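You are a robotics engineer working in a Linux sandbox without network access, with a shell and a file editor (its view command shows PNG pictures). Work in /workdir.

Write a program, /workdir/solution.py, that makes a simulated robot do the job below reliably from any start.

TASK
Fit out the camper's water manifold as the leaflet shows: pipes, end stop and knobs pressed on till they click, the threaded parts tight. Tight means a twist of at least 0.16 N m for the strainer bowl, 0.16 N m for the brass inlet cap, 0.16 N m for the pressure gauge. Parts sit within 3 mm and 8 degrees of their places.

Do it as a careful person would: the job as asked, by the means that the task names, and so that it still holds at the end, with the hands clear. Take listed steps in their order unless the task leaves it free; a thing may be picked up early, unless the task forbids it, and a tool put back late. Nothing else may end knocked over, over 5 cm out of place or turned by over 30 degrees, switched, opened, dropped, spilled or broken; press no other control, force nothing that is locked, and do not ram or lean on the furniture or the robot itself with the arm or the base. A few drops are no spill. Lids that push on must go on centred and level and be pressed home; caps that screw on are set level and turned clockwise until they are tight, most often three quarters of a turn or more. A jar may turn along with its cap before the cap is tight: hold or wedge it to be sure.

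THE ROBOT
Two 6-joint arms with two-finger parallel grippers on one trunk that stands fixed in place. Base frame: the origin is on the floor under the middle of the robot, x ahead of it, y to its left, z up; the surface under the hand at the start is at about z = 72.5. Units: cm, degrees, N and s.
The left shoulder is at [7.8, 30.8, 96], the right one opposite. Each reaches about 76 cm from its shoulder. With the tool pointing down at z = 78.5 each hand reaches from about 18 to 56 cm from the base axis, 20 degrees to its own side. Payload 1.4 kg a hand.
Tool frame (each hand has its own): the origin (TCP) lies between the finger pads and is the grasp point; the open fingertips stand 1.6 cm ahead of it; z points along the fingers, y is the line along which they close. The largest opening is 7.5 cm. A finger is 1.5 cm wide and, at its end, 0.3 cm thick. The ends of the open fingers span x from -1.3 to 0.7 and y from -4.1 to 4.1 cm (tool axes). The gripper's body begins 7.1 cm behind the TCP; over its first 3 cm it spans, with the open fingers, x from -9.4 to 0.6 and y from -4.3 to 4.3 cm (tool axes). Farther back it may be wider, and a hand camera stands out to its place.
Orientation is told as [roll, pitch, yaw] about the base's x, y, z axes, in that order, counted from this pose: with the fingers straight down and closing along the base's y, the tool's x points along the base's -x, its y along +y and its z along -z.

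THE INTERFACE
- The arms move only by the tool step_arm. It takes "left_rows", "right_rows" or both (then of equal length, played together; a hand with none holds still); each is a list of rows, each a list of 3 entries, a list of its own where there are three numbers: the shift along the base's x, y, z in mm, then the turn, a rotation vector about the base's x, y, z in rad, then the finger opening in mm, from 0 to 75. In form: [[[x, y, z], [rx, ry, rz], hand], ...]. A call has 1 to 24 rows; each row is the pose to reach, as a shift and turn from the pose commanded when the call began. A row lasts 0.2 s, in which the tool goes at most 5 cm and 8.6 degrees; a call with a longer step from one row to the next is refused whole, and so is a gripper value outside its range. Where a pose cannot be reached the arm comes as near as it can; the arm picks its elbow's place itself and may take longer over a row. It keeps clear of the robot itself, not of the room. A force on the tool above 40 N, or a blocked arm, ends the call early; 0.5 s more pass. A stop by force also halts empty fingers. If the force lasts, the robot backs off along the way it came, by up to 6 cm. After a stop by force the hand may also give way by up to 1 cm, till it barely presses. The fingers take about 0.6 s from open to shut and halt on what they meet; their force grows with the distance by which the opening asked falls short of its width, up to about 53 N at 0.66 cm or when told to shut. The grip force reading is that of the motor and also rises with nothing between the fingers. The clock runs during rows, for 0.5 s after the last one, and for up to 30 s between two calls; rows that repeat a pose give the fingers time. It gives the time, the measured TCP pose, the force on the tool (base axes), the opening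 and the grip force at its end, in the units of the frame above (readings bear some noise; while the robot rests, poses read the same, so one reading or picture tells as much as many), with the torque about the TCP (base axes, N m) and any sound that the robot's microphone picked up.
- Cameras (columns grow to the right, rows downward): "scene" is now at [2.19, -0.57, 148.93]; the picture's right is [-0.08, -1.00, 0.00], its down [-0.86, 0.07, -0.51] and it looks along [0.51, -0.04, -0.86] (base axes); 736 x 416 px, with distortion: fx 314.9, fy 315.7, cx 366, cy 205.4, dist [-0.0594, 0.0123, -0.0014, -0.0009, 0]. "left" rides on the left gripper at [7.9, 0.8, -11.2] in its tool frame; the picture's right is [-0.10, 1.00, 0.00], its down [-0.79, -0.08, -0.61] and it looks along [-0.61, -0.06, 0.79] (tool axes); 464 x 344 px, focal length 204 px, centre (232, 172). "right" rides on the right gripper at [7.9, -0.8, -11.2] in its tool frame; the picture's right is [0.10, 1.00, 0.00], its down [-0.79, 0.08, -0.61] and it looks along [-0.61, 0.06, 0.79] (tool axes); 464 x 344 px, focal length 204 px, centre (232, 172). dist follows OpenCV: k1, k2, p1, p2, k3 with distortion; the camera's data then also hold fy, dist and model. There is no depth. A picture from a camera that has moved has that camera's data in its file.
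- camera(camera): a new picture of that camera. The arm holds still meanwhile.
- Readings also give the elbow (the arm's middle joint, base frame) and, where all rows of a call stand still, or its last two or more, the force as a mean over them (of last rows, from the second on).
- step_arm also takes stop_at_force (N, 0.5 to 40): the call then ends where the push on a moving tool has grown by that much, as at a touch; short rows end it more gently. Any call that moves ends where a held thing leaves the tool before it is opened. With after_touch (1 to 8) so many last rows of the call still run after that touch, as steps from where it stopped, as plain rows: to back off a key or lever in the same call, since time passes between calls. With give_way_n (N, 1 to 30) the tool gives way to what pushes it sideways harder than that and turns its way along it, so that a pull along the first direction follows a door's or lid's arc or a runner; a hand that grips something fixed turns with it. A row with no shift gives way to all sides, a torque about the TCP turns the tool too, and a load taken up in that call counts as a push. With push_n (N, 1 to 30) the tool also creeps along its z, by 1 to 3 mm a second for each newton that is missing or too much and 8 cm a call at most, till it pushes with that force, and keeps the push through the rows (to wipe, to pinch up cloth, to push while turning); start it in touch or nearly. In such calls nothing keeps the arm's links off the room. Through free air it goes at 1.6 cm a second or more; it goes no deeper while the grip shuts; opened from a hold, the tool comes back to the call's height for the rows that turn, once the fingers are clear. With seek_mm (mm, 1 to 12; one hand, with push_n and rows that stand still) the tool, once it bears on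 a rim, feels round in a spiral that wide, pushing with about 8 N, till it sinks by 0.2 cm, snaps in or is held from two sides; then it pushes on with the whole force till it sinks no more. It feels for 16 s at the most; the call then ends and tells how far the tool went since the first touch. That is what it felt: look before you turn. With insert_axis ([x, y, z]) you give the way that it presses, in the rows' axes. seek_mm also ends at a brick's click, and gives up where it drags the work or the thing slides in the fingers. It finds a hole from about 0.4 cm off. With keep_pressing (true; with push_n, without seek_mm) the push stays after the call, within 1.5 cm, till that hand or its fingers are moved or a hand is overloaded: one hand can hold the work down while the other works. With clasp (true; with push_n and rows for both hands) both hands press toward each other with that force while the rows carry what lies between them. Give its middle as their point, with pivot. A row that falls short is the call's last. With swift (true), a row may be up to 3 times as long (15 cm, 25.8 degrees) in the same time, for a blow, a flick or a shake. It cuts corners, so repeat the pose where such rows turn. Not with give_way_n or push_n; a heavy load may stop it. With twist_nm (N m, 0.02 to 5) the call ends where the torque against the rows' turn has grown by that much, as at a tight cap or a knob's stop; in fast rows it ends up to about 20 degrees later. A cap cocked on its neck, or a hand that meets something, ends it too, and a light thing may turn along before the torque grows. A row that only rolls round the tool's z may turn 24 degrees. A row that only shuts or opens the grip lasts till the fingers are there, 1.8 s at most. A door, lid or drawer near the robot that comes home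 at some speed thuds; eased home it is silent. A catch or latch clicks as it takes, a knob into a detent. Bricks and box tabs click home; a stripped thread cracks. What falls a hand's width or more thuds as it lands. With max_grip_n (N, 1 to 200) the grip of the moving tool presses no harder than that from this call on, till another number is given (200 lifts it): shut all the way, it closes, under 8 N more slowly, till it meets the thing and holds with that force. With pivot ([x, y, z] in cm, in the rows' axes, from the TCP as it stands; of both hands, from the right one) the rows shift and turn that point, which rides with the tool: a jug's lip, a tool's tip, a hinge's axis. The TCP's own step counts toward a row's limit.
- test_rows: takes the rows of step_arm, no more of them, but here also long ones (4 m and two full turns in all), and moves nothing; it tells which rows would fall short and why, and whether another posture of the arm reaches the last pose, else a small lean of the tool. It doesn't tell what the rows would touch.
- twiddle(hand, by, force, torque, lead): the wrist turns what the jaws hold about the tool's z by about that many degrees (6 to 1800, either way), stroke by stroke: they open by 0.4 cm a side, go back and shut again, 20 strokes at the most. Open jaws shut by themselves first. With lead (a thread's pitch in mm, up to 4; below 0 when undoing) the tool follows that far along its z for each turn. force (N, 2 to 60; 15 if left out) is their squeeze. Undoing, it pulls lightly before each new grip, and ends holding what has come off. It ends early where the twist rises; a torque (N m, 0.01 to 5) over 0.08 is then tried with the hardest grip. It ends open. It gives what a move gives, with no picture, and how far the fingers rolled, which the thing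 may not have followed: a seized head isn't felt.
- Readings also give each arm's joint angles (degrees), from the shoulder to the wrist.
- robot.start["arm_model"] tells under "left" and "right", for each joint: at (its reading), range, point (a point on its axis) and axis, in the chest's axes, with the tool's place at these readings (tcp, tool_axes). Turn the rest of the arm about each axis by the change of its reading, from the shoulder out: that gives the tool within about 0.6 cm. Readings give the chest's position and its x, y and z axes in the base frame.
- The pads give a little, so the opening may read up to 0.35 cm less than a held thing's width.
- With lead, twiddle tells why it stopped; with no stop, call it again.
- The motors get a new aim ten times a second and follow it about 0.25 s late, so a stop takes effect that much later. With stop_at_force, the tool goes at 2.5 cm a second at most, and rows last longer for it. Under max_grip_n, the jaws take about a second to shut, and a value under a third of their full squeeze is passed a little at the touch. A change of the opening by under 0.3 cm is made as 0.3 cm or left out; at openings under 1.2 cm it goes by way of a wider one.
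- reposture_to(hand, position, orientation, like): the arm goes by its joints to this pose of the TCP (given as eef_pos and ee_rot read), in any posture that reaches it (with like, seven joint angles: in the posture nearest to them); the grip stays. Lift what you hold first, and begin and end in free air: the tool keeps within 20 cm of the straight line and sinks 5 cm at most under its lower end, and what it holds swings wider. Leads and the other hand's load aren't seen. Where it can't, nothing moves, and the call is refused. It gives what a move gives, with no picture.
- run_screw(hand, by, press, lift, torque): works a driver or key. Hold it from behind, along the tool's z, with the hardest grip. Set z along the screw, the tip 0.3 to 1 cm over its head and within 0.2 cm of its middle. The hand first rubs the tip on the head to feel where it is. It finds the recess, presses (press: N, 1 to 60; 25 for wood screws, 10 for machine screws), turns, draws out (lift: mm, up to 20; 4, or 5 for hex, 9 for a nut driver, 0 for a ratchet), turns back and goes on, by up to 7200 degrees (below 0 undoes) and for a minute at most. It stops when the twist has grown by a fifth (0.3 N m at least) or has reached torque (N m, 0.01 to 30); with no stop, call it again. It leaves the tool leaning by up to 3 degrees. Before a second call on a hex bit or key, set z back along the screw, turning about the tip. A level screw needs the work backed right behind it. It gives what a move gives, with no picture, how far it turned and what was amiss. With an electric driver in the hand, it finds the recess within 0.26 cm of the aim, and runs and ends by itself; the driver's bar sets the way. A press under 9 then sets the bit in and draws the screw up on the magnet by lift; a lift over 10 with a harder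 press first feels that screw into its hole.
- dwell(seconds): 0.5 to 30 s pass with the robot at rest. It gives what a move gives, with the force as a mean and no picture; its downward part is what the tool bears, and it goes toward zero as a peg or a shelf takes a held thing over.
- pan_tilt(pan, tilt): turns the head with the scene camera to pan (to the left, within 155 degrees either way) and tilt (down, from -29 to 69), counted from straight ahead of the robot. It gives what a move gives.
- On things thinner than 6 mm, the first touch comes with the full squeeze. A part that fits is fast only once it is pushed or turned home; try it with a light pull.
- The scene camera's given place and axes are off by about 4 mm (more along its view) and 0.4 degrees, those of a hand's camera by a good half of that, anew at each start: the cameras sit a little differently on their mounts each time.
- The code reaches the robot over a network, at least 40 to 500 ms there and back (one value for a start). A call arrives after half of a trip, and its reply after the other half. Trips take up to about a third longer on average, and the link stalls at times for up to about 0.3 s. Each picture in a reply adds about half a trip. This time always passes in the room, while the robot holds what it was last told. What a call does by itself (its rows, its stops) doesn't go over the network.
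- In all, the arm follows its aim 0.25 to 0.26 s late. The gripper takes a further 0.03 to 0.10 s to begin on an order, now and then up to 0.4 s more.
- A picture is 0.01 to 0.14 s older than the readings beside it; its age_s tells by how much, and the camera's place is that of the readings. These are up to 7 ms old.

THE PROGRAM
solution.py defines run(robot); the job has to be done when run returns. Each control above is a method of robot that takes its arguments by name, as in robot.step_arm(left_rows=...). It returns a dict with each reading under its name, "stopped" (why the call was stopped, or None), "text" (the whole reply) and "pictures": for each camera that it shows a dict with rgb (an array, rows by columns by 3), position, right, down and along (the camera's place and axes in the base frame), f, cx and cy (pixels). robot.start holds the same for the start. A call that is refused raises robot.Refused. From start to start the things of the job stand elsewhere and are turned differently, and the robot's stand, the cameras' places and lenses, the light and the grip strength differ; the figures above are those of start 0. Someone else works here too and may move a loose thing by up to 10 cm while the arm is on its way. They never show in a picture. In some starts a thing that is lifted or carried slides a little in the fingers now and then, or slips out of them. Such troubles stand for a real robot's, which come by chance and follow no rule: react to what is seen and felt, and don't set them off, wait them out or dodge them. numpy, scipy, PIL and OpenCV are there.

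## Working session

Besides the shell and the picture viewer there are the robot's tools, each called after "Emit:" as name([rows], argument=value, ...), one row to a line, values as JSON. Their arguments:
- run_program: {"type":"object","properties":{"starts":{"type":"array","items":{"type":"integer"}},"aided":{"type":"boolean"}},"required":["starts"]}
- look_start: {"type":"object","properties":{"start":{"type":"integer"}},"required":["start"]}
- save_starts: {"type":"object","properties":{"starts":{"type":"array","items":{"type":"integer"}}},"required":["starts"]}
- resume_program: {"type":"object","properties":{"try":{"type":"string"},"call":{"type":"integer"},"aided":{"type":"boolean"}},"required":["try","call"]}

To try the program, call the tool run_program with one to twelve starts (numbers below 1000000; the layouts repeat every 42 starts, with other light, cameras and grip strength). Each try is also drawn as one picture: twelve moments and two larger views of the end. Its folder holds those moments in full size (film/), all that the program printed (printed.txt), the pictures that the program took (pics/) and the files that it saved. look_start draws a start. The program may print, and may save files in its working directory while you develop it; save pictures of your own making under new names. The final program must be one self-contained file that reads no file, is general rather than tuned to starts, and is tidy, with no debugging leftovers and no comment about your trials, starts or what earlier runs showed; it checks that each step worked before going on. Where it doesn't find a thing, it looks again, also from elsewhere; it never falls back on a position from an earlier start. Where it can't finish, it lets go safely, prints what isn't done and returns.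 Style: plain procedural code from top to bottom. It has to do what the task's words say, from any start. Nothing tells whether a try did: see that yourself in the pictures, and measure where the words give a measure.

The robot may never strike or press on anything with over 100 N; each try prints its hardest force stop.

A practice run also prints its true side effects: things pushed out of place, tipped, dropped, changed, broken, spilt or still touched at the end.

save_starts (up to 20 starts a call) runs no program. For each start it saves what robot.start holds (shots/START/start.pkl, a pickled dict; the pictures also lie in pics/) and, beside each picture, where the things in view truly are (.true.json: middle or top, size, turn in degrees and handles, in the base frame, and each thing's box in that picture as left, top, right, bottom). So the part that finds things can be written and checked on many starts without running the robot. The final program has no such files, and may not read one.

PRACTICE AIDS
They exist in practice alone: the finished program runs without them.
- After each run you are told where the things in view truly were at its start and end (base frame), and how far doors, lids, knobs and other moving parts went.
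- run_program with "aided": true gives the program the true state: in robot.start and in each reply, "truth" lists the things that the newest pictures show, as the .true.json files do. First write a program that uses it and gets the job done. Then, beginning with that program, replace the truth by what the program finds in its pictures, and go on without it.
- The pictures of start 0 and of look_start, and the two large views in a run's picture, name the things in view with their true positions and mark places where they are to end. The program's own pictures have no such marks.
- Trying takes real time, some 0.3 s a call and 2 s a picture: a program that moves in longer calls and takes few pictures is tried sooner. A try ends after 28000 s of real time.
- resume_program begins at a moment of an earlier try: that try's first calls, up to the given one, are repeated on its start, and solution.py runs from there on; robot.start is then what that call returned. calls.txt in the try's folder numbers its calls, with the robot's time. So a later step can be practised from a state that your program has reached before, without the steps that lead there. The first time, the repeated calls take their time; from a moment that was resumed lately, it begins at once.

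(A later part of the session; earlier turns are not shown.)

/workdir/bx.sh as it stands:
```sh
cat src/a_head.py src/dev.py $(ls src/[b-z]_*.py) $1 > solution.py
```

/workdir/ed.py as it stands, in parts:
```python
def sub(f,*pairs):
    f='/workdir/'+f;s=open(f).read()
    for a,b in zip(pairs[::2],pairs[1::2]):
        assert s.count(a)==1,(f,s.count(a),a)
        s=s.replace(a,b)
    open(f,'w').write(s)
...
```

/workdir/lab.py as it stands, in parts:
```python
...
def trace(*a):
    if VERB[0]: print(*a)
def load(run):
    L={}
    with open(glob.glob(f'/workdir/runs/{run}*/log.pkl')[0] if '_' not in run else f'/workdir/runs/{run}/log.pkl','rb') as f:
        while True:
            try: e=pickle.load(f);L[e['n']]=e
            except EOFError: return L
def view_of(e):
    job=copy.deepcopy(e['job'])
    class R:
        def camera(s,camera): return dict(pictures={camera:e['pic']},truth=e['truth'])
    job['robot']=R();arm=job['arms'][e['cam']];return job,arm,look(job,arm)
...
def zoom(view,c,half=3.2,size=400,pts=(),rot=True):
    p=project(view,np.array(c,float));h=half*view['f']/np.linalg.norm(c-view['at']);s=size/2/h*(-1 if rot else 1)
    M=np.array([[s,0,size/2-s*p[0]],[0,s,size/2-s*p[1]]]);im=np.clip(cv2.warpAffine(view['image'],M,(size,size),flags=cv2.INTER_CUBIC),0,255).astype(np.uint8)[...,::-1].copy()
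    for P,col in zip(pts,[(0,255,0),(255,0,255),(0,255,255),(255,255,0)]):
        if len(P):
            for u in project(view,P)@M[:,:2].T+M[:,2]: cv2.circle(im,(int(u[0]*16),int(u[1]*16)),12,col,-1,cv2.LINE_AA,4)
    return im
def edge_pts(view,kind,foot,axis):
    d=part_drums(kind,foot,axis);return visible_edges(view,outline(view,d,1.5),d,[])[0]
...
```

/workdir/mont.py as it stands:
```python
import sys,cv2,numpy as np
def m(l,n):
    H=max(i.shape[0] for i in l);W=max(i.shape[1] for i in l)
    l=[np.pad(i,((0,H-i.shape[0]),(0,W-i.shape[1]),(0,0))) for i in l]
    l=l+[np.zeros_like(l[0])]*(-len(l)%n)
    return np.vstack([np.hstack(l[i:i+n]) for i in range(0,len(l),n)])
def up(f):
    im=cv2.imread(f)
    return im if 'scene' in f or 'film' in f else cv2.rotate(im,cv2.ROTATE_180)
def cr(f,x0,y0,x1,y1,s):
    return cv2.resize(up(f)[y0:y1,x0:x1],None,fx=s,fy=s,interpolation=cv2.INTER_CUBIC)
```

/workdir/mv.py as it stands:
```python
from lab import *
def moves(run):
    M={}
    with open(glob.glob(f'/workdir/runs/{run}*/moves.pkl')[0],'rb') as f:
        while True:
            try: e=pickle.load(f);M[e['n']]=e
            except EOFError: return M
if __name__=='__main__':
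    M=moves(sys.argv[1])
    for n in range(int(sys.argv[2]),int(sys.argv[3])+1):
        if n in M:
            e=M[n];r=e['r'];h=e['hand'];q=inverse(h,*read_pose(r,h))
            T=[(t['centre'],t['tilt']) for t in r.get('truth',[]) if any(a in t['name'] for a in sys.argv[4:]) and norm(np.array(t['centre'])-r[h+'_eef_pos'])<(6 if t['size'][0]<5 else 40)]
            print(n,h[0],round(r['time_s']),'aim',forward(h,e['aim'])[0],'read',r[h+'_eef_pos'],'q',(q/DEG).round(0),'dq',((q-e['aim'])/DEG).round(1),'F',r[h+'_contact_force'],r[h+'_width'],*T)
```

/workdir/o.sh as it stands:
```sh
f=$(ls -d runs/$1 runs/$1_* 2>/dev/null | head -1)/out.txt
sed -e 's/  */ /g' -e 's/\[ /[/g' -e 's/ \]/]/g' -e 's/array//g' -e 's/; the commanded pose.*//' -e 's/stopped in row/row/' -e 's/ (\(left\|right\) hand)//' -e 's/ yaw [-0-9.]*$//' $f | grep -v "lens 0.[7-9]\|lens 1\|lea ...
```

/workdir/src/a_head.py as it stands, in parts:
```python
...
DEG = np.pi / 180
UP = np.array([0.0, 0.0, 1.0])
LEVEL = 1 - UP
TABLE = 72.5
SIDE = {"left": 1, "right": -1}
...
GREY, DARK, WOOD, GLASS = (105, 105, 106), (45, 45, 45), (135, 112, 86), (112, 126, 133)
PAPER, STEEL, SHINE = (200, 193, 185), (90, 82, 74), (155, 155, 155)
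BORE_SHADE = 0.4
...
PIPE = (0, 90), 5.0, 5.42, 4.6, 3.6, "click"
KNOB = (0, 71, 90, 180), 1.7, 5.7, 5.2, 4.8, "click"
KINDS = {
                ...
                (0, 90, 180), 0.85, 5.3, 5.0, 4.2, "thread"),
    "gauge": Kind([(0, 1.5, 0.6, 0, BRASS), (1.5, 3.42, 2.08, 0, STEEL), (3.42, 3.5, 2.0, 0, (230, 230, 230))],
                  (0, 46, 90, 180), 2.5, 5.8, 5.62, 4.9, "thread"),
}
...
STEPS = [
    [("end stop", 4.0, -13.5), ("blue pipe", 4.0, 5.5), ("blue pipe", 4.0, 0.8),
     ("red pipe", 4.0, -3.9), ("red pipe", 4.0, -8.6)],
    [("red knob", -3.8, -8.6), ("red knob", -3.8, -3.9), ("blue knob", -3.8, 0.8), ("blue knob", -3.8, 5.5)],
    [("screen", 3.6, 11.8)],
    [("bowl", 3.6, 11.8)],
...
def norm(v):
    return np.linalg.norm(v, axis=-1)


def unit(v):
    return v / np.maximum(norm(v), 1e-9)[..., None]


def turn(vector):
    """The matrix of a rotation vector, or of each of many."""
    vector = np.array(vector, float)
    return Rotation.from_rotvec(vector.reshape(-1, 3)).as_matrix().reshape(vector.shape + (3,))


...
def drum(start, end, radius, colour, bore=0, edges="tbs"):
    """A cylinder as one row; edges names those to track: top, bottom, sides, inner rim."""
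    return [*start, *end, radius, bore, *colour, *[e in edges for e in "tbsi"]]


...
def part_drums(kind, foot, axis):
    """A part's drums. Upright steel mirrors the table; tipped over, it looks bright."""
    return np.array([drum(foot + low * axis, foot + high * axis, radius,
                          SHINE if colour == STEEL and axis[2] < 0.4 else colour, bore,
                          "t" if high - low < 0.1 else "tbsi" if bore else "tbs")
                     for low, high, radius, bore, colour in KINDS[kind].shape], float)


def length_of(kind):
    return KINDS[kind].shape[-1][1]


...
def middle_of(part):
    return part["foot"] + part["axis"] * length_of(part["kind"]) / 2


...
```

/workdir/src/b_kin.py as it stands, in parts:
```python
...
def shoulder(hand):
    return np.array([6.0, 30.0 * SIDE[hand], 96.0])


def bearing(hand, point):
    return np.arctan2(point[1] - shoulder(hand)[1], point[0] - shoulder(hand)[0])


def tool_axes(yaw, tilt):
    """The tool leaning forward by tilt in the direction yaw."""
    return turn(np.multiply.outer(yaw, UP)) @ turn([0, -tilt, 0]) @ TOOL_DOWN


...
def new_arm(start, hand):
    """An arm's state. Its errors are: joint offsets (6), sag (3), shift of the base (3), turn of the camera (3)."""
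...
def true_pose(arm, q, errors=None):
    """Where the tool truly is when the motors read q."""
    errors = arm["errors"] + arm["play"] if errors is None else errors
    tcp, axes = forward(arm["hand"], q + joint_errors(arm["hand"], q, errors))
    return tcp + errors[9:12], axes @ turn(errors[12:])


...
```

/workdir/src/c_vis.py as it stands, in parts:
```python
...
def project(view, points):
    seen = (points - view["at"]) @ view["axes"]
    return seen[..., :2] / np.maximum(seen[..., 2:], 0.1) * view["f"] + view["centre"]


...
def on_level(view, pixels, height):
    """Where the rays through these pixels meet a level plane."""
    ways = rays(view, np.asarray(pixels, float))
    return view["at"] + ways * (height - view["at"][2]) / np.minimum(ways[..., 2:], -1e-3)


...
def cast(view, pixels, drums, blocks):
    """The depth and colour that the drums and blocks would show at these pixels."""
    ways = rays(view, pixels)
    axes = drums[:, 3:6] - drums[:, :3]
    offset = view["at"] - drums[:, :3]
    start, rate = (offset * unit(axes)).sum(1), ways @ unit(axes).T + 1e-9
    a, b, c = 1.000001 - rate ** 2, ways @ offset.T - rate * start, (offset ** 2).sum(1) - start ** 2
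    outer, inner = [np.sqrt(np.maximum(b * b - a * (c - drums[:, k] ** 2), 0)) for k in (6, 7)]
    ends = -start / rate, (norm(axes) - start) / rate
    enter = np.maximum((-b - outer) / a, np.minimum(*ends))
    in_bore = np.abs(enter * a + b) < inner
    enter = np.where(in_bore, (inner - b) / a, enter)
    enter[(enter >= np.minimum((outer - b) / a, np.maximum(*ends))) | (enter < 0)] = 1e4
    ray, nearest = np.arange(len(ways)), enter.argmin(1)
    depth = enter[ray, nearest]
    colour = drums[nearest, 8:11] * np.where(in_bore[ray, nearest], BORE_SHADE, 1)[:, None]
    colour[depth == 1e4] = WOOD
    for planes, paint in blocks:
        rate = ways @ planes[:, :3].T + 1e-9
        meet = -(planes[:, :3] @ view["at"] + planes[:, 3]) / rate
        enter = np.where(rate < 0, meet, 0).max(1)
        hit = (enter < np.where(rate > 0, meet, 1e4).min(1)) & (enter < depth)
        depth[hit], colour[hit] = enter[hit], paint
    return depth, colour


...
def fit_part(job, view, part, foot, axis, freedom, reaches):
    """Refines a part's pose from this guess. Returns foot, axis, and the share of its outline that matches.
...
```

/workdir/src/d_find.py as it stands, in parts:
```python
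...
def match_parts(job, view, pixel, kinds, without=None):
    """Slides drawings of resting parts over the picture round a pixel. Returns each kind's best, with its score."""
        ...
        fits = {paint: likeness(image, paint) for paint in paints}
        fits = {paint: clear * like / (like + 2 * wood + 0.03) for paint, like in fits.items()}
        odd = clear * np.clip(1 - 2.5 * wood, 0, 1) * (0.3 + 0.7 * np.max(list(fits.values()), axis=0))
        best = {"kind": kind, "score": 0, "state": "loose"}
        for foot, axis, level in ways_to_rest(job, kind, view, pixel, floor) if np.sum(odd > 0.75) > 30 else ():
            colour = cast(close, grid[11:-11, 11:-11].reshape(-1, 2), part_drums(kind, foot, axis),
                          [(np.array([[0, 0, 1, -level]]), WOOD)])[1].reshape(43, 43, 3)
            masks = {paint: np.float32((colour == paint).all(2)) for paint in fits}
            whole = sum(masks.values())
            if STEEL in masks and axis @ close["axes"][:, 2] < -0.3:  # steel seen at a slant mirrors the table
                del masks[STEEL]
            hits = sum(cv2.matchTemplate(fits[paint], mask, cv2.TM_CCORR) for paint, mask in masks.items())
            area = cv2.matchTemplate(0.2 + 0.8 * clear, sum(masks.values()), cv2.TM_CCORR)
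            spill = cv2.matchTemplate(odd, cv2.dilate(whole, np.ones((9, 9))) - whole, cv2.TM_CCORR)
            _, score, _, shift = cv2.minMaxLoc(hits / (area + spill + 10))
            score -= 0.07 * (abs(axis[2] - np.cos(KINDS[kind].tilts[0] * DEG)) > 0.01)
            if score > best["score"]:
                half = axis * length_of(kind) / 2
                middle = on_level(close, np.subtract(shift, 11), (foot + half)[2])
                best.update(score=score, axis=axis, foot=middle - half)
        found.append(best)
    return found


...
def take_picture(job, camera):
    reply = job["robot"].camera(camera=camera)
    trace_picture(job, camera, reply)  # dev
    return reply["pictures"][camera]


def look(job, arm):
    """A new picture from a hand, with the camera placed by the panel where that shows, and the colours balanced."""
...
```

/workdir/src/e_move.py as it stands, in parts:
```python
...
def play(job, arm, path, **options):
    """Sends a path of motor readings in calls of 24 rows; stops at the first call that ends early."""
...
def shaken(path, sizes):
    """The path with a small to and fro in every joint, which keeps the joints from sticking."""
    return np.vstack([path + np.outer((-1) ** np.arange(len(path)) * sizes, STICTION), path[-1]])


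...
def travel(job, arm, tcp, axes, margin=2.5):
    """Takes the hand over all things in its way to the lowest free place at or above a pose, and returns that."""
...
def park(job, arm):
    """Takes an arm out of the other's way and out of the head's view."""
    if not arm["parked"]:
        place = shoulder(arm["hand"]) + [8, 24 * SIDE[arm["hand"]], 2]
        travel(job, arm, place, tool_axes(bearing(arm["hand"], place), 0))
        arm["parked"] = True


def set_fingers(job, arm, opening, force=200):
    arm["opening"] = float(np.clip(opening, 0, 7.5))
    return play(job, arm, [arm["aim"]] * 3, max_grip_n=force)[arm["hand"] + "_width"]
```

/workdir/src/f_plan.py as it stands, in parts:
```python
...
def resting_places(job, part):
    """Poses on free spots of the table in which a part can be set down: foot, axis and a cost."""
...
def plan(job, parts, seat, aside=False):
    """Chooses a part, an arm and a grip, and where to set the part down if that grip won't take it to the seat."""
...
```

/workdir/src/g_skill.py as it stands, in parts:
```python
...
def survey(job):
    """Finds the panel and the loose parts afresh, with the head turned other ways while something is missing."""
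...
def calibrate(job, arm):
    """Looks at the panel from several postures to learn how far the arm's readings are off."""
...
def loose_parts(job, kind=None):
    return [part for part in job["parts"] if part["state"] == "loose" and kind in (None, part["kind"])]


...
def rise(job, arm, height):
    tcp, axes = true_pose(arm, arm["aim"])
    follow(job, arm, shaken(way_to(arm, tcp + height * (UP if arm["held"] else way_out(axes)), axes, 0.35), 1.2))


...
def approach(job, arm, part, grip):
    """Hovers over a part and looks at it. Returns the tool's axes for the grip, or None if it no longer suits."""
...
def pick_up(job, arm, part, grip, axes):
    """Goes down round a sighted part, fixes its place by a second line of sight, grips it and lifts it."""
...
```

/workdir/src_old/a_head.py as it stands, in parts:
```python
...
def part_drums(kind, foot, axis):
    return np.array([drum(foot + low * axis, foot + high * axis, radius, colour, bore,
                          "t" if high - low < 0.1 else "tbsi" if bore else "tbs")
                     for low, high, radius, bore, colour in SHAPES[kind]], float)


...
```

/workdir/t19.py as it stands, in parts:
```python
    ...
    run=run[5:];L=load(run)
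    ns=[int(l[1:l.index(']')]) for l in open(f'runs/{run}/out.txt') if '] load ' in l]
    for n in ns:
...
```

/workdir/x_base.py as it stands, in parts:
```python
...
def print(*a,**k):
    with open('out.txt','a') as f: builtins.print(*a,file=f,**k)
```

View /workdir/tmp/a.png

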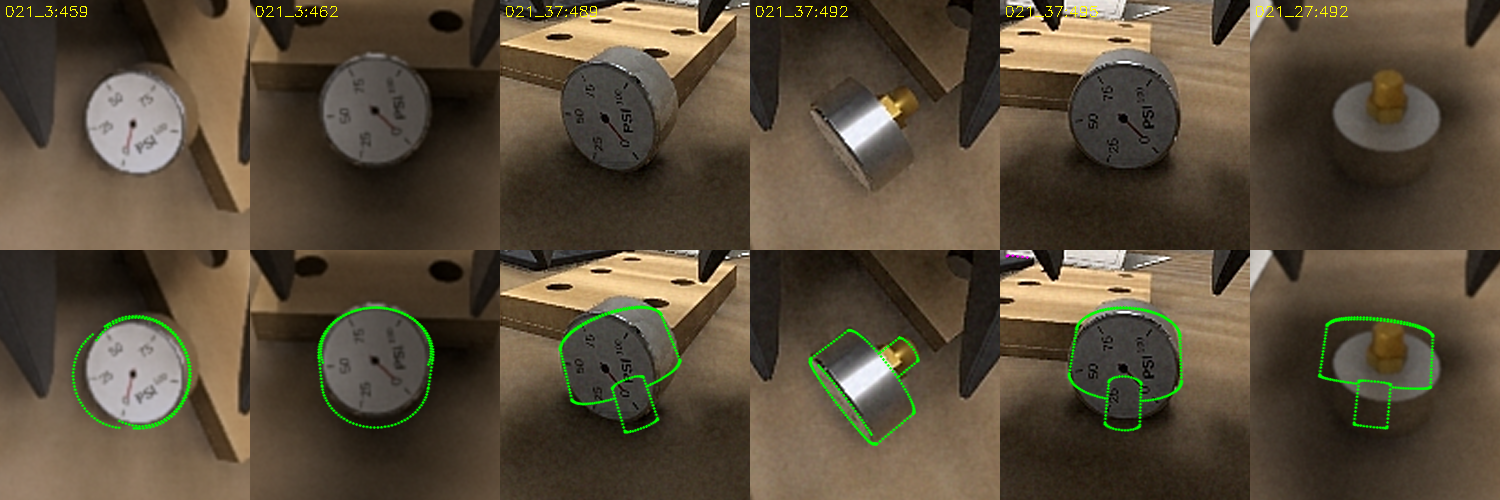

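```bash
cd /workdir && sed -i "s#glob.glob(f'/workdir/runs/{run}\*/moves.pkl')\[0\]#f'/workdir/runs/{run}/moves.pkl'#" mv.py && cat > x_drop.py <<'E'

TN={'blue pipe':'blue pipe','red pipe':'red pipe','end stop':'end stop','blue knob':'blue valve knob','red knob':'red valve knob','screen':'strainer screen','bowl':'strainer bowl','cap':'brass inlet cap','gauge':'pressure gauge'}
def run(robot):
    job = {"robot": robot, "reply": robot.start, "arms": {hand: new_arm(robot.start, hand) for hand in SIDE},
           "origin": TABLE * UP, "axes": np.eye(3), "drift": 0, "parts": [], "clutter": np.zeros((0, 15)), "clicks": 0,
           "trying": [], "failed": []}
    rng=np.random.default_rng(int(abs(robot.start['left_eef_pos'][0])*100))
    survey(job)
    for arm in job['arms'].values():
        job['drift']=0;calibrate(job,arm)
    for seat in [STEPS[4][1],STEPS[4][0],STEPS[3][0],STEPS[2][0],STEPS[1][0],STEPS[1][2],STEPS[0][1+2*rng.integers(2)]]:
        try:
            part,arm,grip,place=plan(job,[p for p in loose_parts(job,seat[0]) if 'dropped' not in p],seat)
            axes=approach(job,arm,part,grip)
            if axes is None: continue
            pick_up(job,arm,part,grip,axes)
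            spots=resting_places(job,part)
            spot=min(spots,key=lambda s:s[2]+0.1*abs(norm((s[0]-shoulder(arm['hand']))*LEVEL)-42))[0]
            tilt=rng.choice([45,80,115,125]) if seat[0] in('gauge','screen') else rng.choice([80,115,125,130])
            axes=tool_axes(bearing(arm['hand'],spot),tilt*DEG)
            arm['play']=np.zeros(15)
            travel(job,arm,spot*LEVEL+UP*(TABLE+12),tool_axes(bearing(arm['hand'],spot),0.2))
            # roll sideways instead of pitching: keeps the hand low
            side=rng.choice([-1,1]);ang=min(tilt,80)*DEG
            a0=true_pose(arm,arm['aim'])[1]
            axes=tool_axes(bearing(arm['hand'],spot),0.9)@turn([0,0,side*min(tilt,105)*DEG]) if tilt>100 else a0@turn([side*ang*0.9,0,0])
            travel(job,arm,spot*LEVEL+UP*(TABLE+rng.uniform(5,9)),axes,1.5)
            set_fingers(job,arm,7.5);arm['held']=None;part.update(state='loose',dropped=1,foot=spot*LEVEL+UP*TABLE,axis=UP)
            rise(job,arm,5);park(job,arm)
            job['tag']=seat[0]
            robot.pan_tilt(pan=0,tilt=58);take_picture(job,'scene')
            T=[t for t in TRUTH[0] if t['name']==TN[seat[0]] and all(norm(middle_of(p)-t['centre'])>2 for p in job['parts'] if p is not part)]
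            if not T: trace('GONE',seat[0]);job['tag']=None;continue
            t=min(T,key=lambda t:norm(spot-t['centre']));c=np.array(t['centre'])
            trace('DROPPED',seat[0],tilt,c-spot,t['tilt'],t['foot_top_z'])
            part['foot']=c-UP*length_of(seat[0])/2
            if t['tilt']>5:
                for yaw in rng.uniform(-15,15)+np.array([-60,0,60]):
                    axes=tool_axes(bearing(arm['hand'],c),rng.uniform(0,30)*DEG)@turn([0,0,yaw*DEG])
                    travel(job,arm,c+UP*4.5,axes);play(job,arm,shaken([arm['aim']]*12,np.linspace(2.6,.6,12)));look(job,arm)
            job['tag']=None
        except (Setback,robot.Refused) as s:
            trace('SETBACK',s);job['tag']=None
            for arm in job['arms'].values():
                if arm['held']: arm['held']['state']='loose';arm['held']=None;set_fingers(job,arm,7)
                rise(job,arm,4)
E
sh bx.sh x_drop.py
```

```text
(no output)
```

Emit:
run_program(starts=[0,2,6,7,9,11,12,13], aided=true)

```text
start 0: the program ran to its end; ended at 659 s after 221 calls; force stops 0; side effects: none; picture: runs/022_start0/film.png
truly, at the start (base frame, cm): strainer screen middle [57.3, 30.2, 74.3], turned -94.0 degrees; blue pipe middle [41.6, -29.5, 76.3], turned -91.0 degrees; blue valve knob middle [42.0, 17.3, 73.6], turned 163.0 degrees; blue pipe middle [47.0, -29.5, 76.3], turned -91.0 degrees; blue valve knob middle [43.2, 26.9, 73.6], turned -168.0 degrees; red pipe middle [41.5, -36.1, 76.3], turned -91.0 degrees; red valve knob middle [35.1, 10.2, 73.6], turned 39.0 degrees; red pipe middle [46.9, -36.1, 76.3], turned -91.0 degrees; red valve knob middle [48.9, 23.5, 73.6], turned -159.0 degrees; strainer bowl middle [56.9, 16.8, 74.7], turned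 -18.0 degrees; brass inlet cap middle [33.6, -6.8, 73.2], turned -131.0 degrees; pressure gauge middle [34.3, -27.0, 74.2], turned 2.0 degrees; parts board middle [47.0, -32.8, 73.5], turned -91.0 degrees; manifold panel middle [49.3, -7.0, 75.4], turned -90.0 degrees
truly, at the end (base frame, cm): strainer screen middle [55.9, 22.5, 73.7], turned -13.0 degrees; blue pipe middle [41.5, -29.5, 76.3], turned -90.0 degrees; blue valve knob middle [42.0, 17.3, 73.6], turned 163.0 degrees; blue pipe middle [43.1, -49.8, 73.3], turned -73.0 degrees; blue valve knob middle [50.2, 12.5, 73.9], turned 42.0 degrees; red pipe middle [41.5, -36.1, 76.3], turned -90.0 degrees; red valve knob middle [46.4, -44.7, 73.6], turned 152.0 degrees; red pipe middle [46.9, -36.1, 76.3], turned -90.0 degrees; red valve knob middle [48.7, 23.8, 73.6], turned -150.0 degrees; end stop middle [62.0, -34.5, 73.5], turned 26.0 degrees; strainer bowl middle [34.9, -10.4, 74.7], turned 70.0 degrees; brass inlet cap middle [30.8, 1.2, 73.3], turned -169.0 degrees; pressure gauge middle [46.1, -52.4, 74.6], turned 122.0 degrees; parts board middle [46.9, -32.8, 73.5], turned -90.0 degrees; pump head middle [37.5, -70.0, 75.0], turned -90.0 degrees; furred valve plate middle [49.5, -71.0, 73.1], turned -90.0 degrees

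start 2: the program ran to its end; ended at 516 s after 179 calls; force stops 1, the hardest at 40 N; side effects: none; picture: runs/022_start2/film.png
truly, at the start (base frame, cm): strainer screen middle [57.7, 30.6, 74.3], turned 101.0 degrees; blue pipe middle [44.0, -21.8, 76.3], turned -100.0 degrees; blue valve knob middle [50.8, 23.5, 73.6], turned -96.0 degrees; blue pipe middle [49.3, -22.7, 76.3], turned -100.0 degrees; blue valve knob middle [41.2, 35.0, 73.6], turned -44.0 degrees; red pipe middle [42.8, -28.3, 76.3], turned -100.0 degrees; red valve knob middle [35.6, 26.6, 73.6], turned -166.0 degrees; red pipe middle [48.1, -29.2, 76.3], turned -100.0 degrees; red valve knob middle [51.5, 35.8, 73.6], turned -78.0 degrees; end stop middle [64.0, -26.6, 73.5], turned 1.0 degrees; strainer bowl middle [68.7, 38.1, 74.7], turned 156.0 degrees; brass inlet cap middle [42.7, -11.4, 73.2], turned 27.0 degrees; pressure gauge middle [69.6, -9.3, 74.2], turned -115.0 degrees; pump head middle [42.5, -60.0, 75.0], turned -90.0 degrees; furred valve plate middle [54.5, -61.0, 73.1], turned -90.0 degrees; parts board middle [48.7, -26.0, 73.5], turned -100.0 degrees
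truly, at the end (base frame, cm): strainer screen middle [44.7, 2.2, 73.7], turned 3.0 degrees; blue pipe middle [44.0, -21.8, 76.3], turned -100.0 degrees; blue valve knob middle [44.4, 6.6, 73.6], turned -168.0 degrees; blue pipe middle [49.3, -22.7, 76.3], turned -100.0 degrees; blue valve knob middle [41.2, 35.0, 73.6], turned -44.0 degrees; red pipe middle [42.8, -28.3, 76.3], turned -100.0 degrees; red valve knob middle [35.6, 26.6, 73.6], turned -166.0 degrees; red pipe middle [38.9, 0.9, 73.3], turned -174.0 degrees; red valve knob middle [48.1, 37.3, 73.6], turned -59.0 degrees; end stop middle [64.0, -26.6, 73.5], turned 1.0 degrees; strainer bowl middle [64.8, 42.7, 74.7], turned 158.0 degrees; pressure gauge middle [69.6, -9.3, 74.2], turned -115.0 degrees; manifold panel middle [55.2, 3.3, 75.4], turned -93.0 degrees; parts board middle [48.7, -26.0, 73.5], turned -100.0 degrees

start 6: the program ran to its end; ended at 631 s after 194 calls; force stops 0; side effects: none; picture: runs/022_start6/film.png
truly, at the start (base frame, cm): strainer screen middle [46.7, 13.0, 74.3], turned 38.0 degrees; blue pipe middle [51.6, -12.3, 76.3], turned -79.0 degrees; blue valve knob middle [47.8, 35.3, 73.6], turned -73.0 degrees; blue pipe middle [56.9, -11.3, 76.3], turned -79.0 degrees; blue valve knob middle [50.0, 52.0, 73.6], turned -66.0 degrees; red pipe middle [52.8, -18.8, 76.3], turned -79.0 degrees; red valve knob middle [44.6, 22.0, 73.6], turned 135.0 degrees; red pipe middle [58.1, -17.8, 76.3], turned -79.0 degrees; red valve knob middle [44.8, 41.8, 73.6], turned -96.0 degrees; end stop middle [51.6, -27.7, 73.5], turned -66.0 degrees; strainer bowl middle [40.2, 29.6, 74.7], turned 30.0 degrees; brass inlet cap middle [45.9, 3.5, 73.2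], turned 49.0 degrees; pressure gauge middle [38.9, -11.6, 74.2], turned -156.0 degrees; manifold panel middle [59.4, 13.0, 75.4], turned -90.0 degrees; parts board middle [57.5, -14.5, 73.5], turned -79.0 degrees
truly, at the end (base frame, cm): strainer screen middle [46.7, 13.0, 74.3], turned 38.0 degrees; blue pipe middle [51.6, -12.2, 76.3], turned -80.0 degrees; blue valve knob middle [59.9, 35.2, 73.9], turned -52.0 degrees; blue pipe middle [56.9, -11.2, 76.3], turned -80.0 degrees; red pipe middle [50.1, 28.1, 73.3], turned -165.0 degrees; red valve knob middle [43.8, 19.8, 73.8], turned -161.0 degrees; red pipe middle [58.1, -17.7, 76.3], turned -80.0 degrees; red valve knob middle [44.8, 41.8, 73.6], turned -96.0 degrees; end stop middle [51.6, -27.7, 73.5], turned -66.0 degrees; strainer bowl middle [52.7, -4.9, 75.6], turned 86.0 degrees; brass inlet cap middle [46.1, 6.9, 73.2], turned 73.0 degrees; pressure gauge middle [47.8, -21.5, 74.1], turned -7.0 degrees; manifold panel middle [59.4, 13.0, 75.4], turned -90.0 degrees; leaflet middle [88.5, 16.6, 85.8], turned -86.0 degrees; pump head middle [47.5, -50.0, 75.0], turned -90.0 degrees; parts board middle [57.5, -14.4, 73.5], turned -80.0 degrees

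start 7: the program ran to its end; ended at 547 s after 194 calls; force stops 0; side effects: none; picture: runs/022_start7/film.png
truly, at the start (base frame, cm): strainer screen middle [35.3, 10.9, 74.3], turned 65.0 degrees; blue pipe middle [41.0, -25.8, 76.3], turned -80.0 degrees; blue valve knob middle [49.8, 31.2, 73.6], turned -47.0 degrees; blue pipe middle [46.3, -24.9, 76.3], turned -80.0 degrees; blue valve knob middle [60.5, 35.2, 73.6], turned 23.0 degrees; red pipe middle [42.1, -32.3, 76.3], turned -80.0 degrees; red valve knob middle [31.2, 16.6, 73.6], turned 67.0 degrees; red pipe middle [47.4, -31.4, 76.3], turned -80.0 degrees; red valve knob middle [33.4, 37.7, 73.6], turned -150.0 degrees; end stop middle [69.3, -20.6, 73.5], turned 114.0 degrees; strainer bowl middle [63.1, 16.8, 74.7], turned 75.0 degrees; brass inlet cap middle [34.5, 3.1, 73.2], turned 101.0 degrees; pressure gauge middle [32.3, -8.3, 74.2], turned -69.0 degrees; manifold panel middle [49.4, 3.0, 75.4], turned -90.0 degrees; parts board middle [46.8, -28.1, 73.5], turned -80.0 degrees
truly, at the end (base frame, cm): strainer screen middle [38.9, 41.4, 73.7], turned 43.0 degrees; blue pipe middle [40.9, -25.8, 76.3], turned -80.0 degrees; blue valve knob middle [42.0, 26.8, 73.6], turned -44.0 degrees; blue pipe middle [46.3, -24.9, 76.3], turned -80.0 degrees; blue valve knob middle [60.5, 35.2, 73.6], turned 23.0 degrees; red pipe middle [42.0, -32.3, 76.3], turned -80.0 degrees; red valve knob middle [51.2, -34.4, 74.0], turned -83.0 degrees; red pipe middle [45.6, -44.3, 73.3], turned 125.0 degrees; red valve knob middle [33.4, 37.7, 73.6], turned -150.0 degrees; end stop middle [69.3, -20.6, 73.5], turned 114.0 degrees; strainer bowl middle [38.4, -7.4, 74.9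], turned 110.0 degrees; brass inlet cap middle [33.6, 2.9, 73.2], turned 97.0 degrees; pressure gauge middle [50.4, -42.0, 74.1], turned 68.0 degrees; parts board middle [46.8, -28.1, 73.5], turned -80.0 degrees; furred valve plate middle [49.5, -61.0, 73.1], turned -90.0 degrees; pump head middle [37.5, -60.0, 75.0], turned -90.0 degrees

start 9: the program ran to its end; ended at 638 s after 199 calls; force stops 0; side effects: none; picture: runs/022_start9/film.png
truly, at the start (base frame, cm): strainer screen middle [41.3, 14.7, 74.3], turned -150.0 degrees; blue pipe middle [49.5, -11.5, 76.3], turned -85.0 degrees; blue valve knob middle [51.0, 39.8, 73.6], turned -70.0 degrees; blue pipe middle [54.8, -11.1, 76.3], turned -85.0 degrees; blue valve knob middle [46.0, 48.8, 73.6], turned 119.0 degrees; red pipe middle [50.0, -18.1, 76.3], turned -85.0 degrees; red valve knob middle [41.2, 38.7, 73.6], turned 173.0 degrees; red pipe middle [55.4, -17.7, 76.3], turned -85.0 degrees; red valve knob middle [68.3, 50.3, 73.6], turned -76.0 degrees; end stop middle [60.7, -28.3, 73.5], turned 170.0 degrees; strainer bowl middle [58.2, 39.6, 74.7], turned -50.0 degrees; brass inlet cap middle [38.0, 5.4, 73.2], turned 59.0 degrees; pressure gauge middle [49.9, -24.3, 74.2], turned 176.0 degrees; pump head middle [42.5, -50.0, 75.0], turned -90.0 degrees; manifold panel middle [54.4, 13.0, 75.4], turned -90.0 degrees; furred valve plate middle [54.5, -51.0, 73.1], turned -90.0 degrees
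truly, at the end (base frame, cm): strainer screen middle [40.2, 9.4, 73.7], turned -3.0 degrees; blue pipe middle [43.9, 25.5, 73.3], turned 158.0 degrees; blue pipe middle [54.9, -11.1, 76.3], turned -86.0 degrees; blue valve knob middle [44.8, 16.3, 73.8], turned 71.0 degrees; red pipe middle [50.0, -18.1, 76.3], turned -86.0 degrees; red valve knob middle [39.0, 29.5, 73.6], turned 171.0 degrees; red pipe middle [55.4, -17.7, 76.3], turned -86.0 degrees; red valve knob middle [68.3, 50.3, 73.6], turned -76.0 degrees; end stop middle [60.7, -28.3, 73.5], turned 170.0 degrees; brass inlet cap middle [41.7, -0.4, 73.2], turned -49.0 degrees; pressure gauge middle [46.5, -32.8, 74.3], turned 114.0 degrees; manifold panel middle [55.5, 13.3, 75.4], turned -89.0 degrees; pump head middle [42.5, -50.0, 75.0], turned -90.0 degrees; parts board middle [55.1, -14.4, 73.5], turned -86.0 degrees; leaflet middle [81.7, 3.5, 85.8], turned -74.0 degrees

start 11: the program ran to its end; ended at 604 s after 213 calls; force stops 0; side effects: none; picture: runs/022_start11/film.png
truly, at the start (base frame, cm): strainer screen middle [35.5, 0.6, 74.3], turned -22.0 degrees; blue pipe middle [42.5, -19.3, 76.3], turned -63.0 degrees; blue valve knob middle [36.1, 33.5, 73.6], turned -35.0 degrees; blue pipe middle [47.3, -16.9, 76.3], turned -63.0 degrees; blue valve knob middle [47.5, 46.7, 73.6], turned -57.0 degrees; red pipe middle [45.4, -25.2, 76.3], turned -63.0 degrees; red valve knob middle [40.5, 21.4, 73.6], turned -155.0 degrees; red pipe middle [50.3, -22.7, 76.3], turned -63.0 degrees; red valve knob middle [56.2, 31.7, 73.6], turned 105.0 degrees; end stop middle [65.6, 0.7, 73.5], turned 122.0 degrees; strainer bowl middle [66.3, 45.0, 74.7], turned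 -136.0 degrees; brass inlet cap middle [33.5, -24.4, 73.2], turned 135.0 degrees; pressure gauge middle [65.3, -24.1, 74.2], turned 92.0 degrees; pump head middle [42.5, -55.0, 75.0], turned -90.0 degrees; manifold panel middle [54.4, 8.0, 75.4], turned -90.0 degrees; furred valve plate middle [54.5, -56.0, 73.1], turned -90.0 degrees
truly, at the end (base frame, cm): strainer screen middle [42.3, 33.8, 73.7], turned -124.0 degrees; blue pipe middle [42.4, -19.3, 76.3], turned -63.0 degrees; blue valve knob middle [36.1, 33.5, 73.6], turned -35.0 degrees; blue pipe middle [47.3, -16.9, 76.3], turned -63.0 degrees; blue valve knob middle [60.1, 37.7, 74.0], turned -149.0 degrees; red pipe middle [45.4, -25.2, 76.3], turned -63.0 degrees; red valve knob middle [57.5, 34.5, 73.9], turned 125.0 degrees; red pipe middle [51.8, -34.4, 73.3], turned -170.0 degrees; red valve knob middle [57.3, 29.8, 73.6], turned 64.0 degrees; end stop middle [65.6, 0.7, 73.5], turned 122.0 degrees; strainer bowl middle [49.7, 27.4, 74.9], turned -60.0 degrees; brass inlet cap middle [39.5, 5.5, 73.2], turned -90.0 degrees; pressure gauge middle [52.2, -30.0, 74.1], turned -160.0 degrees; parts board middle [48.7, -19.8, 73.5], turned -63.0 degrees; furred valve plate middle [54.5, -56.0, 73.1], turned -90.0 degrees; pump head middle [42.5, -55.0, 75.0], turned -90.0 degrees

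start 12: the program ran to its end; ended at 623 s after 210 calls; force stops 0; side effects: none; picture: runs/022_start12/film.png
truly, at the start (base frame, cm): strainer screen middle [37.2, 5.9, 74.3], turned 179.0 degrees; blue pipe middle [50.6, -14.3, 76.3], turned -96.0 degrees; blue valve knob middle [33.1, 21.1, 73.6], turned 135.0 degrees; blue pipe middle [56.0, -14.8, 76.3], turned -96.0 degrees; blue valve knob middle [34.7, 43.3, 73.6], turned 77.0 degrees; red pipe middle [49.9, -20.9, 76.3], turned -96.0 degrees; red valve knob middle [37.9, 27.9, 73.6], turned -124.0 degrees; red pipe middle [55.3, -21.4, 76.3], turned -96.0 degrees; red valve knob middle [56.0, 37.3, 73.6], turned 151.0 degrees; end stop middle [70.2, -17.4, 73.5], turned -97.0 degrees; strainer bowl middle [58.3, 45.0, 74.7], turned 29.0 degrees; brass inlet cap middle [31.6, -9.9, 73.2], turned 133.0 degrees; pressure gauge middle [44.6, -21.8, 74.2], turned 156.0 degrees; manifold panel middle [49.4, 8.0, 75.4], turned -90.0 degrees; parts board middle [55.6, -18.1, 73.5], turned -96.0 degrees; pump head middle [37.5, -55.0, 75.0], turned -90.0 degrees
truly, at the end (base frame, cm): strainer screen middle [32.9, 0.5, 74.3], turned 165.0 degrees; blue pipe middle [50.8, -13.4, 76.3], turned -89.0 degrees; blue valve knob middle [36.4, 24.3, 73.8], turned -116.0 degrees; blue pipe middle [56.2, -13.3, 76.3], turned -89.0 degrees; blue valve knob middle [34.7, 43.3, 73.6], turned 77.0 degrees; red pipe middle [50.9, -20.0, 76.3], turned -89.0 degrees; red valve knob middle [37.9, 27.9, 73.6], turned -124.0 degrees; red pipe middle [37.3, -30.6, 73.3], turned 143.0 degrees; red valve knob middle [36.0, 5.7, 74.0], turned -6.0 degrees; end stop middle [70.2, -17.4, 73.5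], turned -97.0 degrees; strainer bowl middle [44.4, 35.2, 74.7], turned 28.0 degrees; brass inlet cap middle [30.1, -6.3, 73.3], turned -2.0 degrees; pressure gauge middle [46.5, -26.8, 74.3], turned -12.0 degrees; parts board middle [56.3, -16.6, 73.5], turned -89.0 degrees; pump head middle [37.5, -55.0, 75.0], turned -90.0 degrees; furred valve plate middle [49.5, -56.0, 73.1], turned -90.0 degrees

start 13: the program ran to its end; ended at 674 s after 226 calls; force stops 0; side effects: none; picture: runs/022_start13/film.png
truly, at the start (base frame, cm): strainer screen middle [47.5, 38.5, 74.3], turned 132.0 degrees; blue pipe middle [48.8, -23.1, 76.3], turned -88.0 degrees; blue valve knob middle [37.9, 6.8, 73.6], turned 93.0 degrees; blue pipe middle [54.2, -22.9, 76.3], turned -88.0 degrees; blue valve knob middle [62.9, 31.3, 73.6], turned -91.0 degrees; red pipe middle [49.0, -29.7, 76.3], turned -88.0 degrees; red valve knob middle [40.6, 17.7, 73.6], turned -22.0 degrees; red pipe middle [54.4, -29.5, 76.3], turned -88.0 degrees; red valve knob middle [47.6, 33.3, 73.6], turned 90.0 degrees; end stop middle [69.9, -18.8, 73.6], turned -45.0 degrees; strainer bowl middle [42.6, -0.9, 74.7], turned 159.0 degrees; brass inlet cap middle [59.3, -37.0, 73.2], turned -100.0 degrees; pressure gauge middle [66.6, -36.9, 74.2], turned 42.0 degrees; pump head middle [47.5, -60.0, 75.0], turned -90.0 degrees; manifold panel middle [59.4, 3.0, 75.4], turned -90.0 degrees; parts board middle [54.3, -26.2, 73.5], turned -88.0 degrees
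truly, at the end (base frame, cm): strainer screen middle [47.4, 23.0, 73.7], turned -1.0 degrees; blue pipe middle [50.3, -22.9, 76.3], turned -89.0 degrees; blue valve knob middle [37.9, 6.8, 73.6], turned 93.0 degrees; blue pipe middle [55.7, -22.9, 76.3], turned -90.0 degrees; blue valve knob middle [42.0, 9.8, 73.6], turned -25.0 degrees; red pipe middle [44.6, -37.1, 73.3], turned -19.0 degrees; red pipe middle [55.6, -29.5, 76.3], turned -90.0 degrees; red valve knob middle [47.6, 33.3, 73.6], turned 90.0 degrees; end stop middle [69.9, -18.8, 73.6], turned -45.0 degrees; strainer bowl middle [49.1, 6.3, 74.9], turned -95.0 degrees; brass inlet cap middle [41.3, -7.7, 73.2], turned -35.0 degrees; pressure gauge middle [54.3, -39.5, 74.1], turned 108.0 degrees; parts board middle [55.7, -26.2, 73.5], turned -90.0 degrees; pump head middle [47.4, -59.9, 75.0], turned -90.0 degrees; furred valve plate middle [59.5, -61.0, 73.1], turned -90.0 degrees; torn diaphragm middle [69.0, -61.0, 73.0], turned -90.0 degrees
```

```bash
cd /workdir && export OMP_NUM_THREADS=1; for r in runs/022_start*; do echo -n "${r#runs/022_}: "; sh o.sh ${r#runs/} | grep -E "DROPPED|GONE|SETBACK" | sed -E 's/^\[[0-9]+\] //; s/DROPPED ([a-z ]+) [0-9]+ \[.*\] ([0-9]+) \[.*/\1 \2/' | cut -c1-70 | tr '\n' ';'; echo; done
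cat > t21.py <<'E'
from lab import *
# collect views of parts in odd poses
G=[]
for run in sorted(glob.glob('runs/022_start*')):
    run=run[5:];L=load(run);last=None
    dr={int(l[1:l.index(']')]) for l in open(f'runs/{run}/out.txt') if 'DROPPED' in l}
    for n,e in L.items():
        tag=e['job'].get('tag')
        if not tag: continue
        if e['cam']=='scene':
            last=dict(run=run,n=n,kind=tag,views=[e])
            if n in dr: G.append(last)
        else: last['views'].append(e)
G=[g for g in G if len(g['views'])>1]
for g in G:
    e=g['views'][1];i=[i for i,p in enumerate(e['job']['parts']) if p['kind']==g['kind'] and 'dropped' in p][0]
    g['i']=i;c=middle_of(e['job']['parts'][i]);g['t']=min(g['views'][0]['truth'],key=lambda t:norm(c-t['centre']))
pickle.dump(G,open('tmp/odd.pkl','wb'));print(len(G))
ims=[]
for g in sorted(G,key=lambda g:(g['kind'],g['t']['tilt'])):
    for e in g['views'][2:3]:
        job,arm,v=view_of(e);a=zoom(v,np.array(g['t']['centre']),4,170);cv2.putText(a,f"{g['run'][9:]}:{g['n']} {g['t']['tilt']}",(3,14),0,.45,(0,255,255));ims.append(a)
ims+=[ims[0]*0]*(-len(ims)%9)
cv2.imwrite('tmp/a.png',np.vstack([np.hstack(ims[i:i+9]) for i in range(0,len(ims),9)]))
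E
python t21.py
```

```text
start0: cap 180;gauge 92;bowl 0;screen 90;red knob 180;blue knob 70;blue pipe 90;
start11: cap 0;gauge 45;bowl 92;screen 90;red knob 70;blue knob 95;red pipe 90;
start12: cap 180;gauge 180;bowl 0;screen 0;red knob 95;blue knob 66;red pipe 90;
start13: cap 0;gauge 45;bowl 92;screen 90;red knob 66;blue knob 180;red pipe 90;
start2: cap 88;SETBACK the left arm was stopped: row 16: the force on the tool passed;SETBACK the gauge is not where it was seen;SETBACK the bowl is not where it was seen;screen 90;red knob 180;blue knob 180;red pipe 90;
start6: cap 0;gauge 45;bowl 138;SETBACK the left arm was stopped: row 14: the arm was blocked;red knob 66;blue knob 70;red pipe 90;
start7: SETBACK the left arm was stopped: row 10: the held thing left the tool;gauge 45;bowl 92;screen 90;red knob 95;SETBACK the blue knob is not where it was seen;red pipe 90;
start9: cap 0;gauge 180;bowl 90;screen 90;SETBACK the red knob is not where it was seen;blue knob 66;blue pipe 90;
42
```

View /workdir/tmp/a.png

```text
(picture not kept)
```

```bash
cd /workdir && export OMP_NUM_THREADS=1; cat ed.py; cp -r src src_021; python - <<'E'
from ed import *
sub('src/c_vis.py','''    colour[depth == 1e4] = WOOD
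''','''    axis, reached = unit(axes)[nearest], offset[nearest] + depth[:, None] * ways
    normal = unit(reached - axis * (reached * axis).sum(1, keepdims=True))
    normal = np.where((depth == np.minimum(*ends)[ray, nearest])[:, None], axis, normal)
    mirrors_table = ways[:, 2] < 2 * (ways * normal).sum(1) * normal[:, 2] - 0.15
    colour[(depth == 1e4) | (mirrors_table & (colour == STEEL).all(1))] = WOOD
''')
sub('src/a_head.py','''PAPER, STEEL, SHINE = (200, 193, 185), (90, 82, 74), (155, 155, 155)''','''PAPER, STEEL, DIAL = (200, 193, 185), (150, 148, 146), (190, 186, 182)''',
'''    """A part's drums. Upright steel mirrors the table; tipped over, it looks bright."""
    return np.array([drum(foot + low * axis, foot + high * axis, radius,
                          SHINE if colour == STEEL and axis[2] < 0.4 else colour, bore,
''','''    return np.array([drum(foot + low * axis, foot + high * axis, radius, colour, bore,
''','(230, 230, 230)','DIAL','(0, 71, 90, 180)','(0, 68, 95, 180)','(0, 46, 90, 180)','(0, 45, 92, 180)')
sub('src/d_find.py','''            whole = sum(masks.values())
            if STEEL in masks and axis @ close["axes"][:, 2] < -0.3:  # steel seen at a slant mirrors the table
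                del masks[STEEL]
''','''            whole = sum(masks.values())
''','''            if score > best["score"]:
                half = axis * length_of(kind) / 2
                middle = on_level(close, np.subtract(shift, 11), (foot + half)[2])
                best.update(score=score, axis=axis, foot=middle - half)
''','''            half = axis * length_of(kind) / 2
            middle = on_level(close, np.subtract(shift, 11), (foot + half)[2])
            best.setdefault('all', []).append((score, middle - half, axis))
            if score > best["score"]:
                best.update(score=score, axis=axis, foot=middle - half)
''')
E
cat > t22.py <<'E'
from lab import *
from multiprocessing import Pool
G=[g for g in pickle.load(open('tmp/odd.pkl','rb')) if (g['run'],g['n']) not in (('022_start9',89),('022_start6',88))]
for run,ns in (('021_start3',(464,459,462,486)),('021_start37',(2,489,492,495)),('021_start27',(488,492,499,507))):
    L=load(run);ns=[min(L,key=lambda k:abs(k-n)+100*((L[k]['cam']=='scene')!=(i==0))) for i,n in enumerate(ns)]
    e=L[ns[1]];G.append(dict(run=run,n=ns[0],kind='gauge',views=[L[n] for n in ns],t=[t for t in e['truth'] if 'gauge' in t['name']][0]))
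def one(g):
    k=g['kind'];c=np.array(g['t']['centre']);tot=0;V=[]
    for e in g['views'][1:]:
        job,arm,v=view_of(e);p=min([p for p in job['parts'] if p['kind']==k],key=lambda p:norm(middle_of(p)-c));V.append((job,v,p))
        b=match_parts(job,v,project(v,c),[k],p)[0]
        V[-1]+=(b.get('all'),)
        if 'all' in b: tot=tot+np.array([s-9*(abs(np.arccos(a[2])/DEG-g['t']['tilt'])>8) for s,f,a in b['all']])
    i=tot.argmax();A=[];ims=[]
    for job,v,p,al in V:
        if al:
            f,a,s=fit_part(job,v,dict(p,state='held') if 0 else p,*al[i][1:],np.diag([.2,.2,.05,.02,.02,.2]),(6,5,3,2));A.append(a*s**2)
            ims.append(zoom(v,f+a*length_of(k)/2,3.6,130,[edge_pts(v,k,f,a)[::2]]))
    return unit(np.sum(A,0)),np.vstack([ims[0],ims[-1]])
with Pool(2) as P: R=P.map(one,G)
for g,r in zip(G,R): g['axis']=r[0]
pickle.dump(G,open('tmp/odd2.pkl','wb'))
ims=[r[1] for r in R]
for i,a in enumerate(ims): cv2.putText(a,str(i),(3,14),0,.45,(0,255,255))
ims+=[ims[0]*0]*(-len(ims)%11)
cv2.imwrite('tmp/a.png',np.vstack([np.hstack(ims[i:i+11]) for i in range(0,len(ims),11)]))
E
time python t22.py
```

```text
def sub(f,*pairs):
    f='/workdir/'+f;s=open(f).read()
    for a,b in zip(pairs[::2],pairs[1::2]):
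        assert s.count(a)==1,(f,s.count(a),a)
        s=s.replace(a,b)
    open(f,'w').write(s)
def fn(f,name,text):
    import re
    f='/workdir/'+f;s=open(f).read();i=s.index('def '+name+'(');m=re.search(r'\n\n\n(?=\S)|\n*\Z',s[i:])
    open(f,'w').write(s[:i]+(text.strip('\n')+'\n\n\n' if text else '')+s[i+m.end():])
real	0m12.743s
user	0m21.376s
sys	0m0.626s
```

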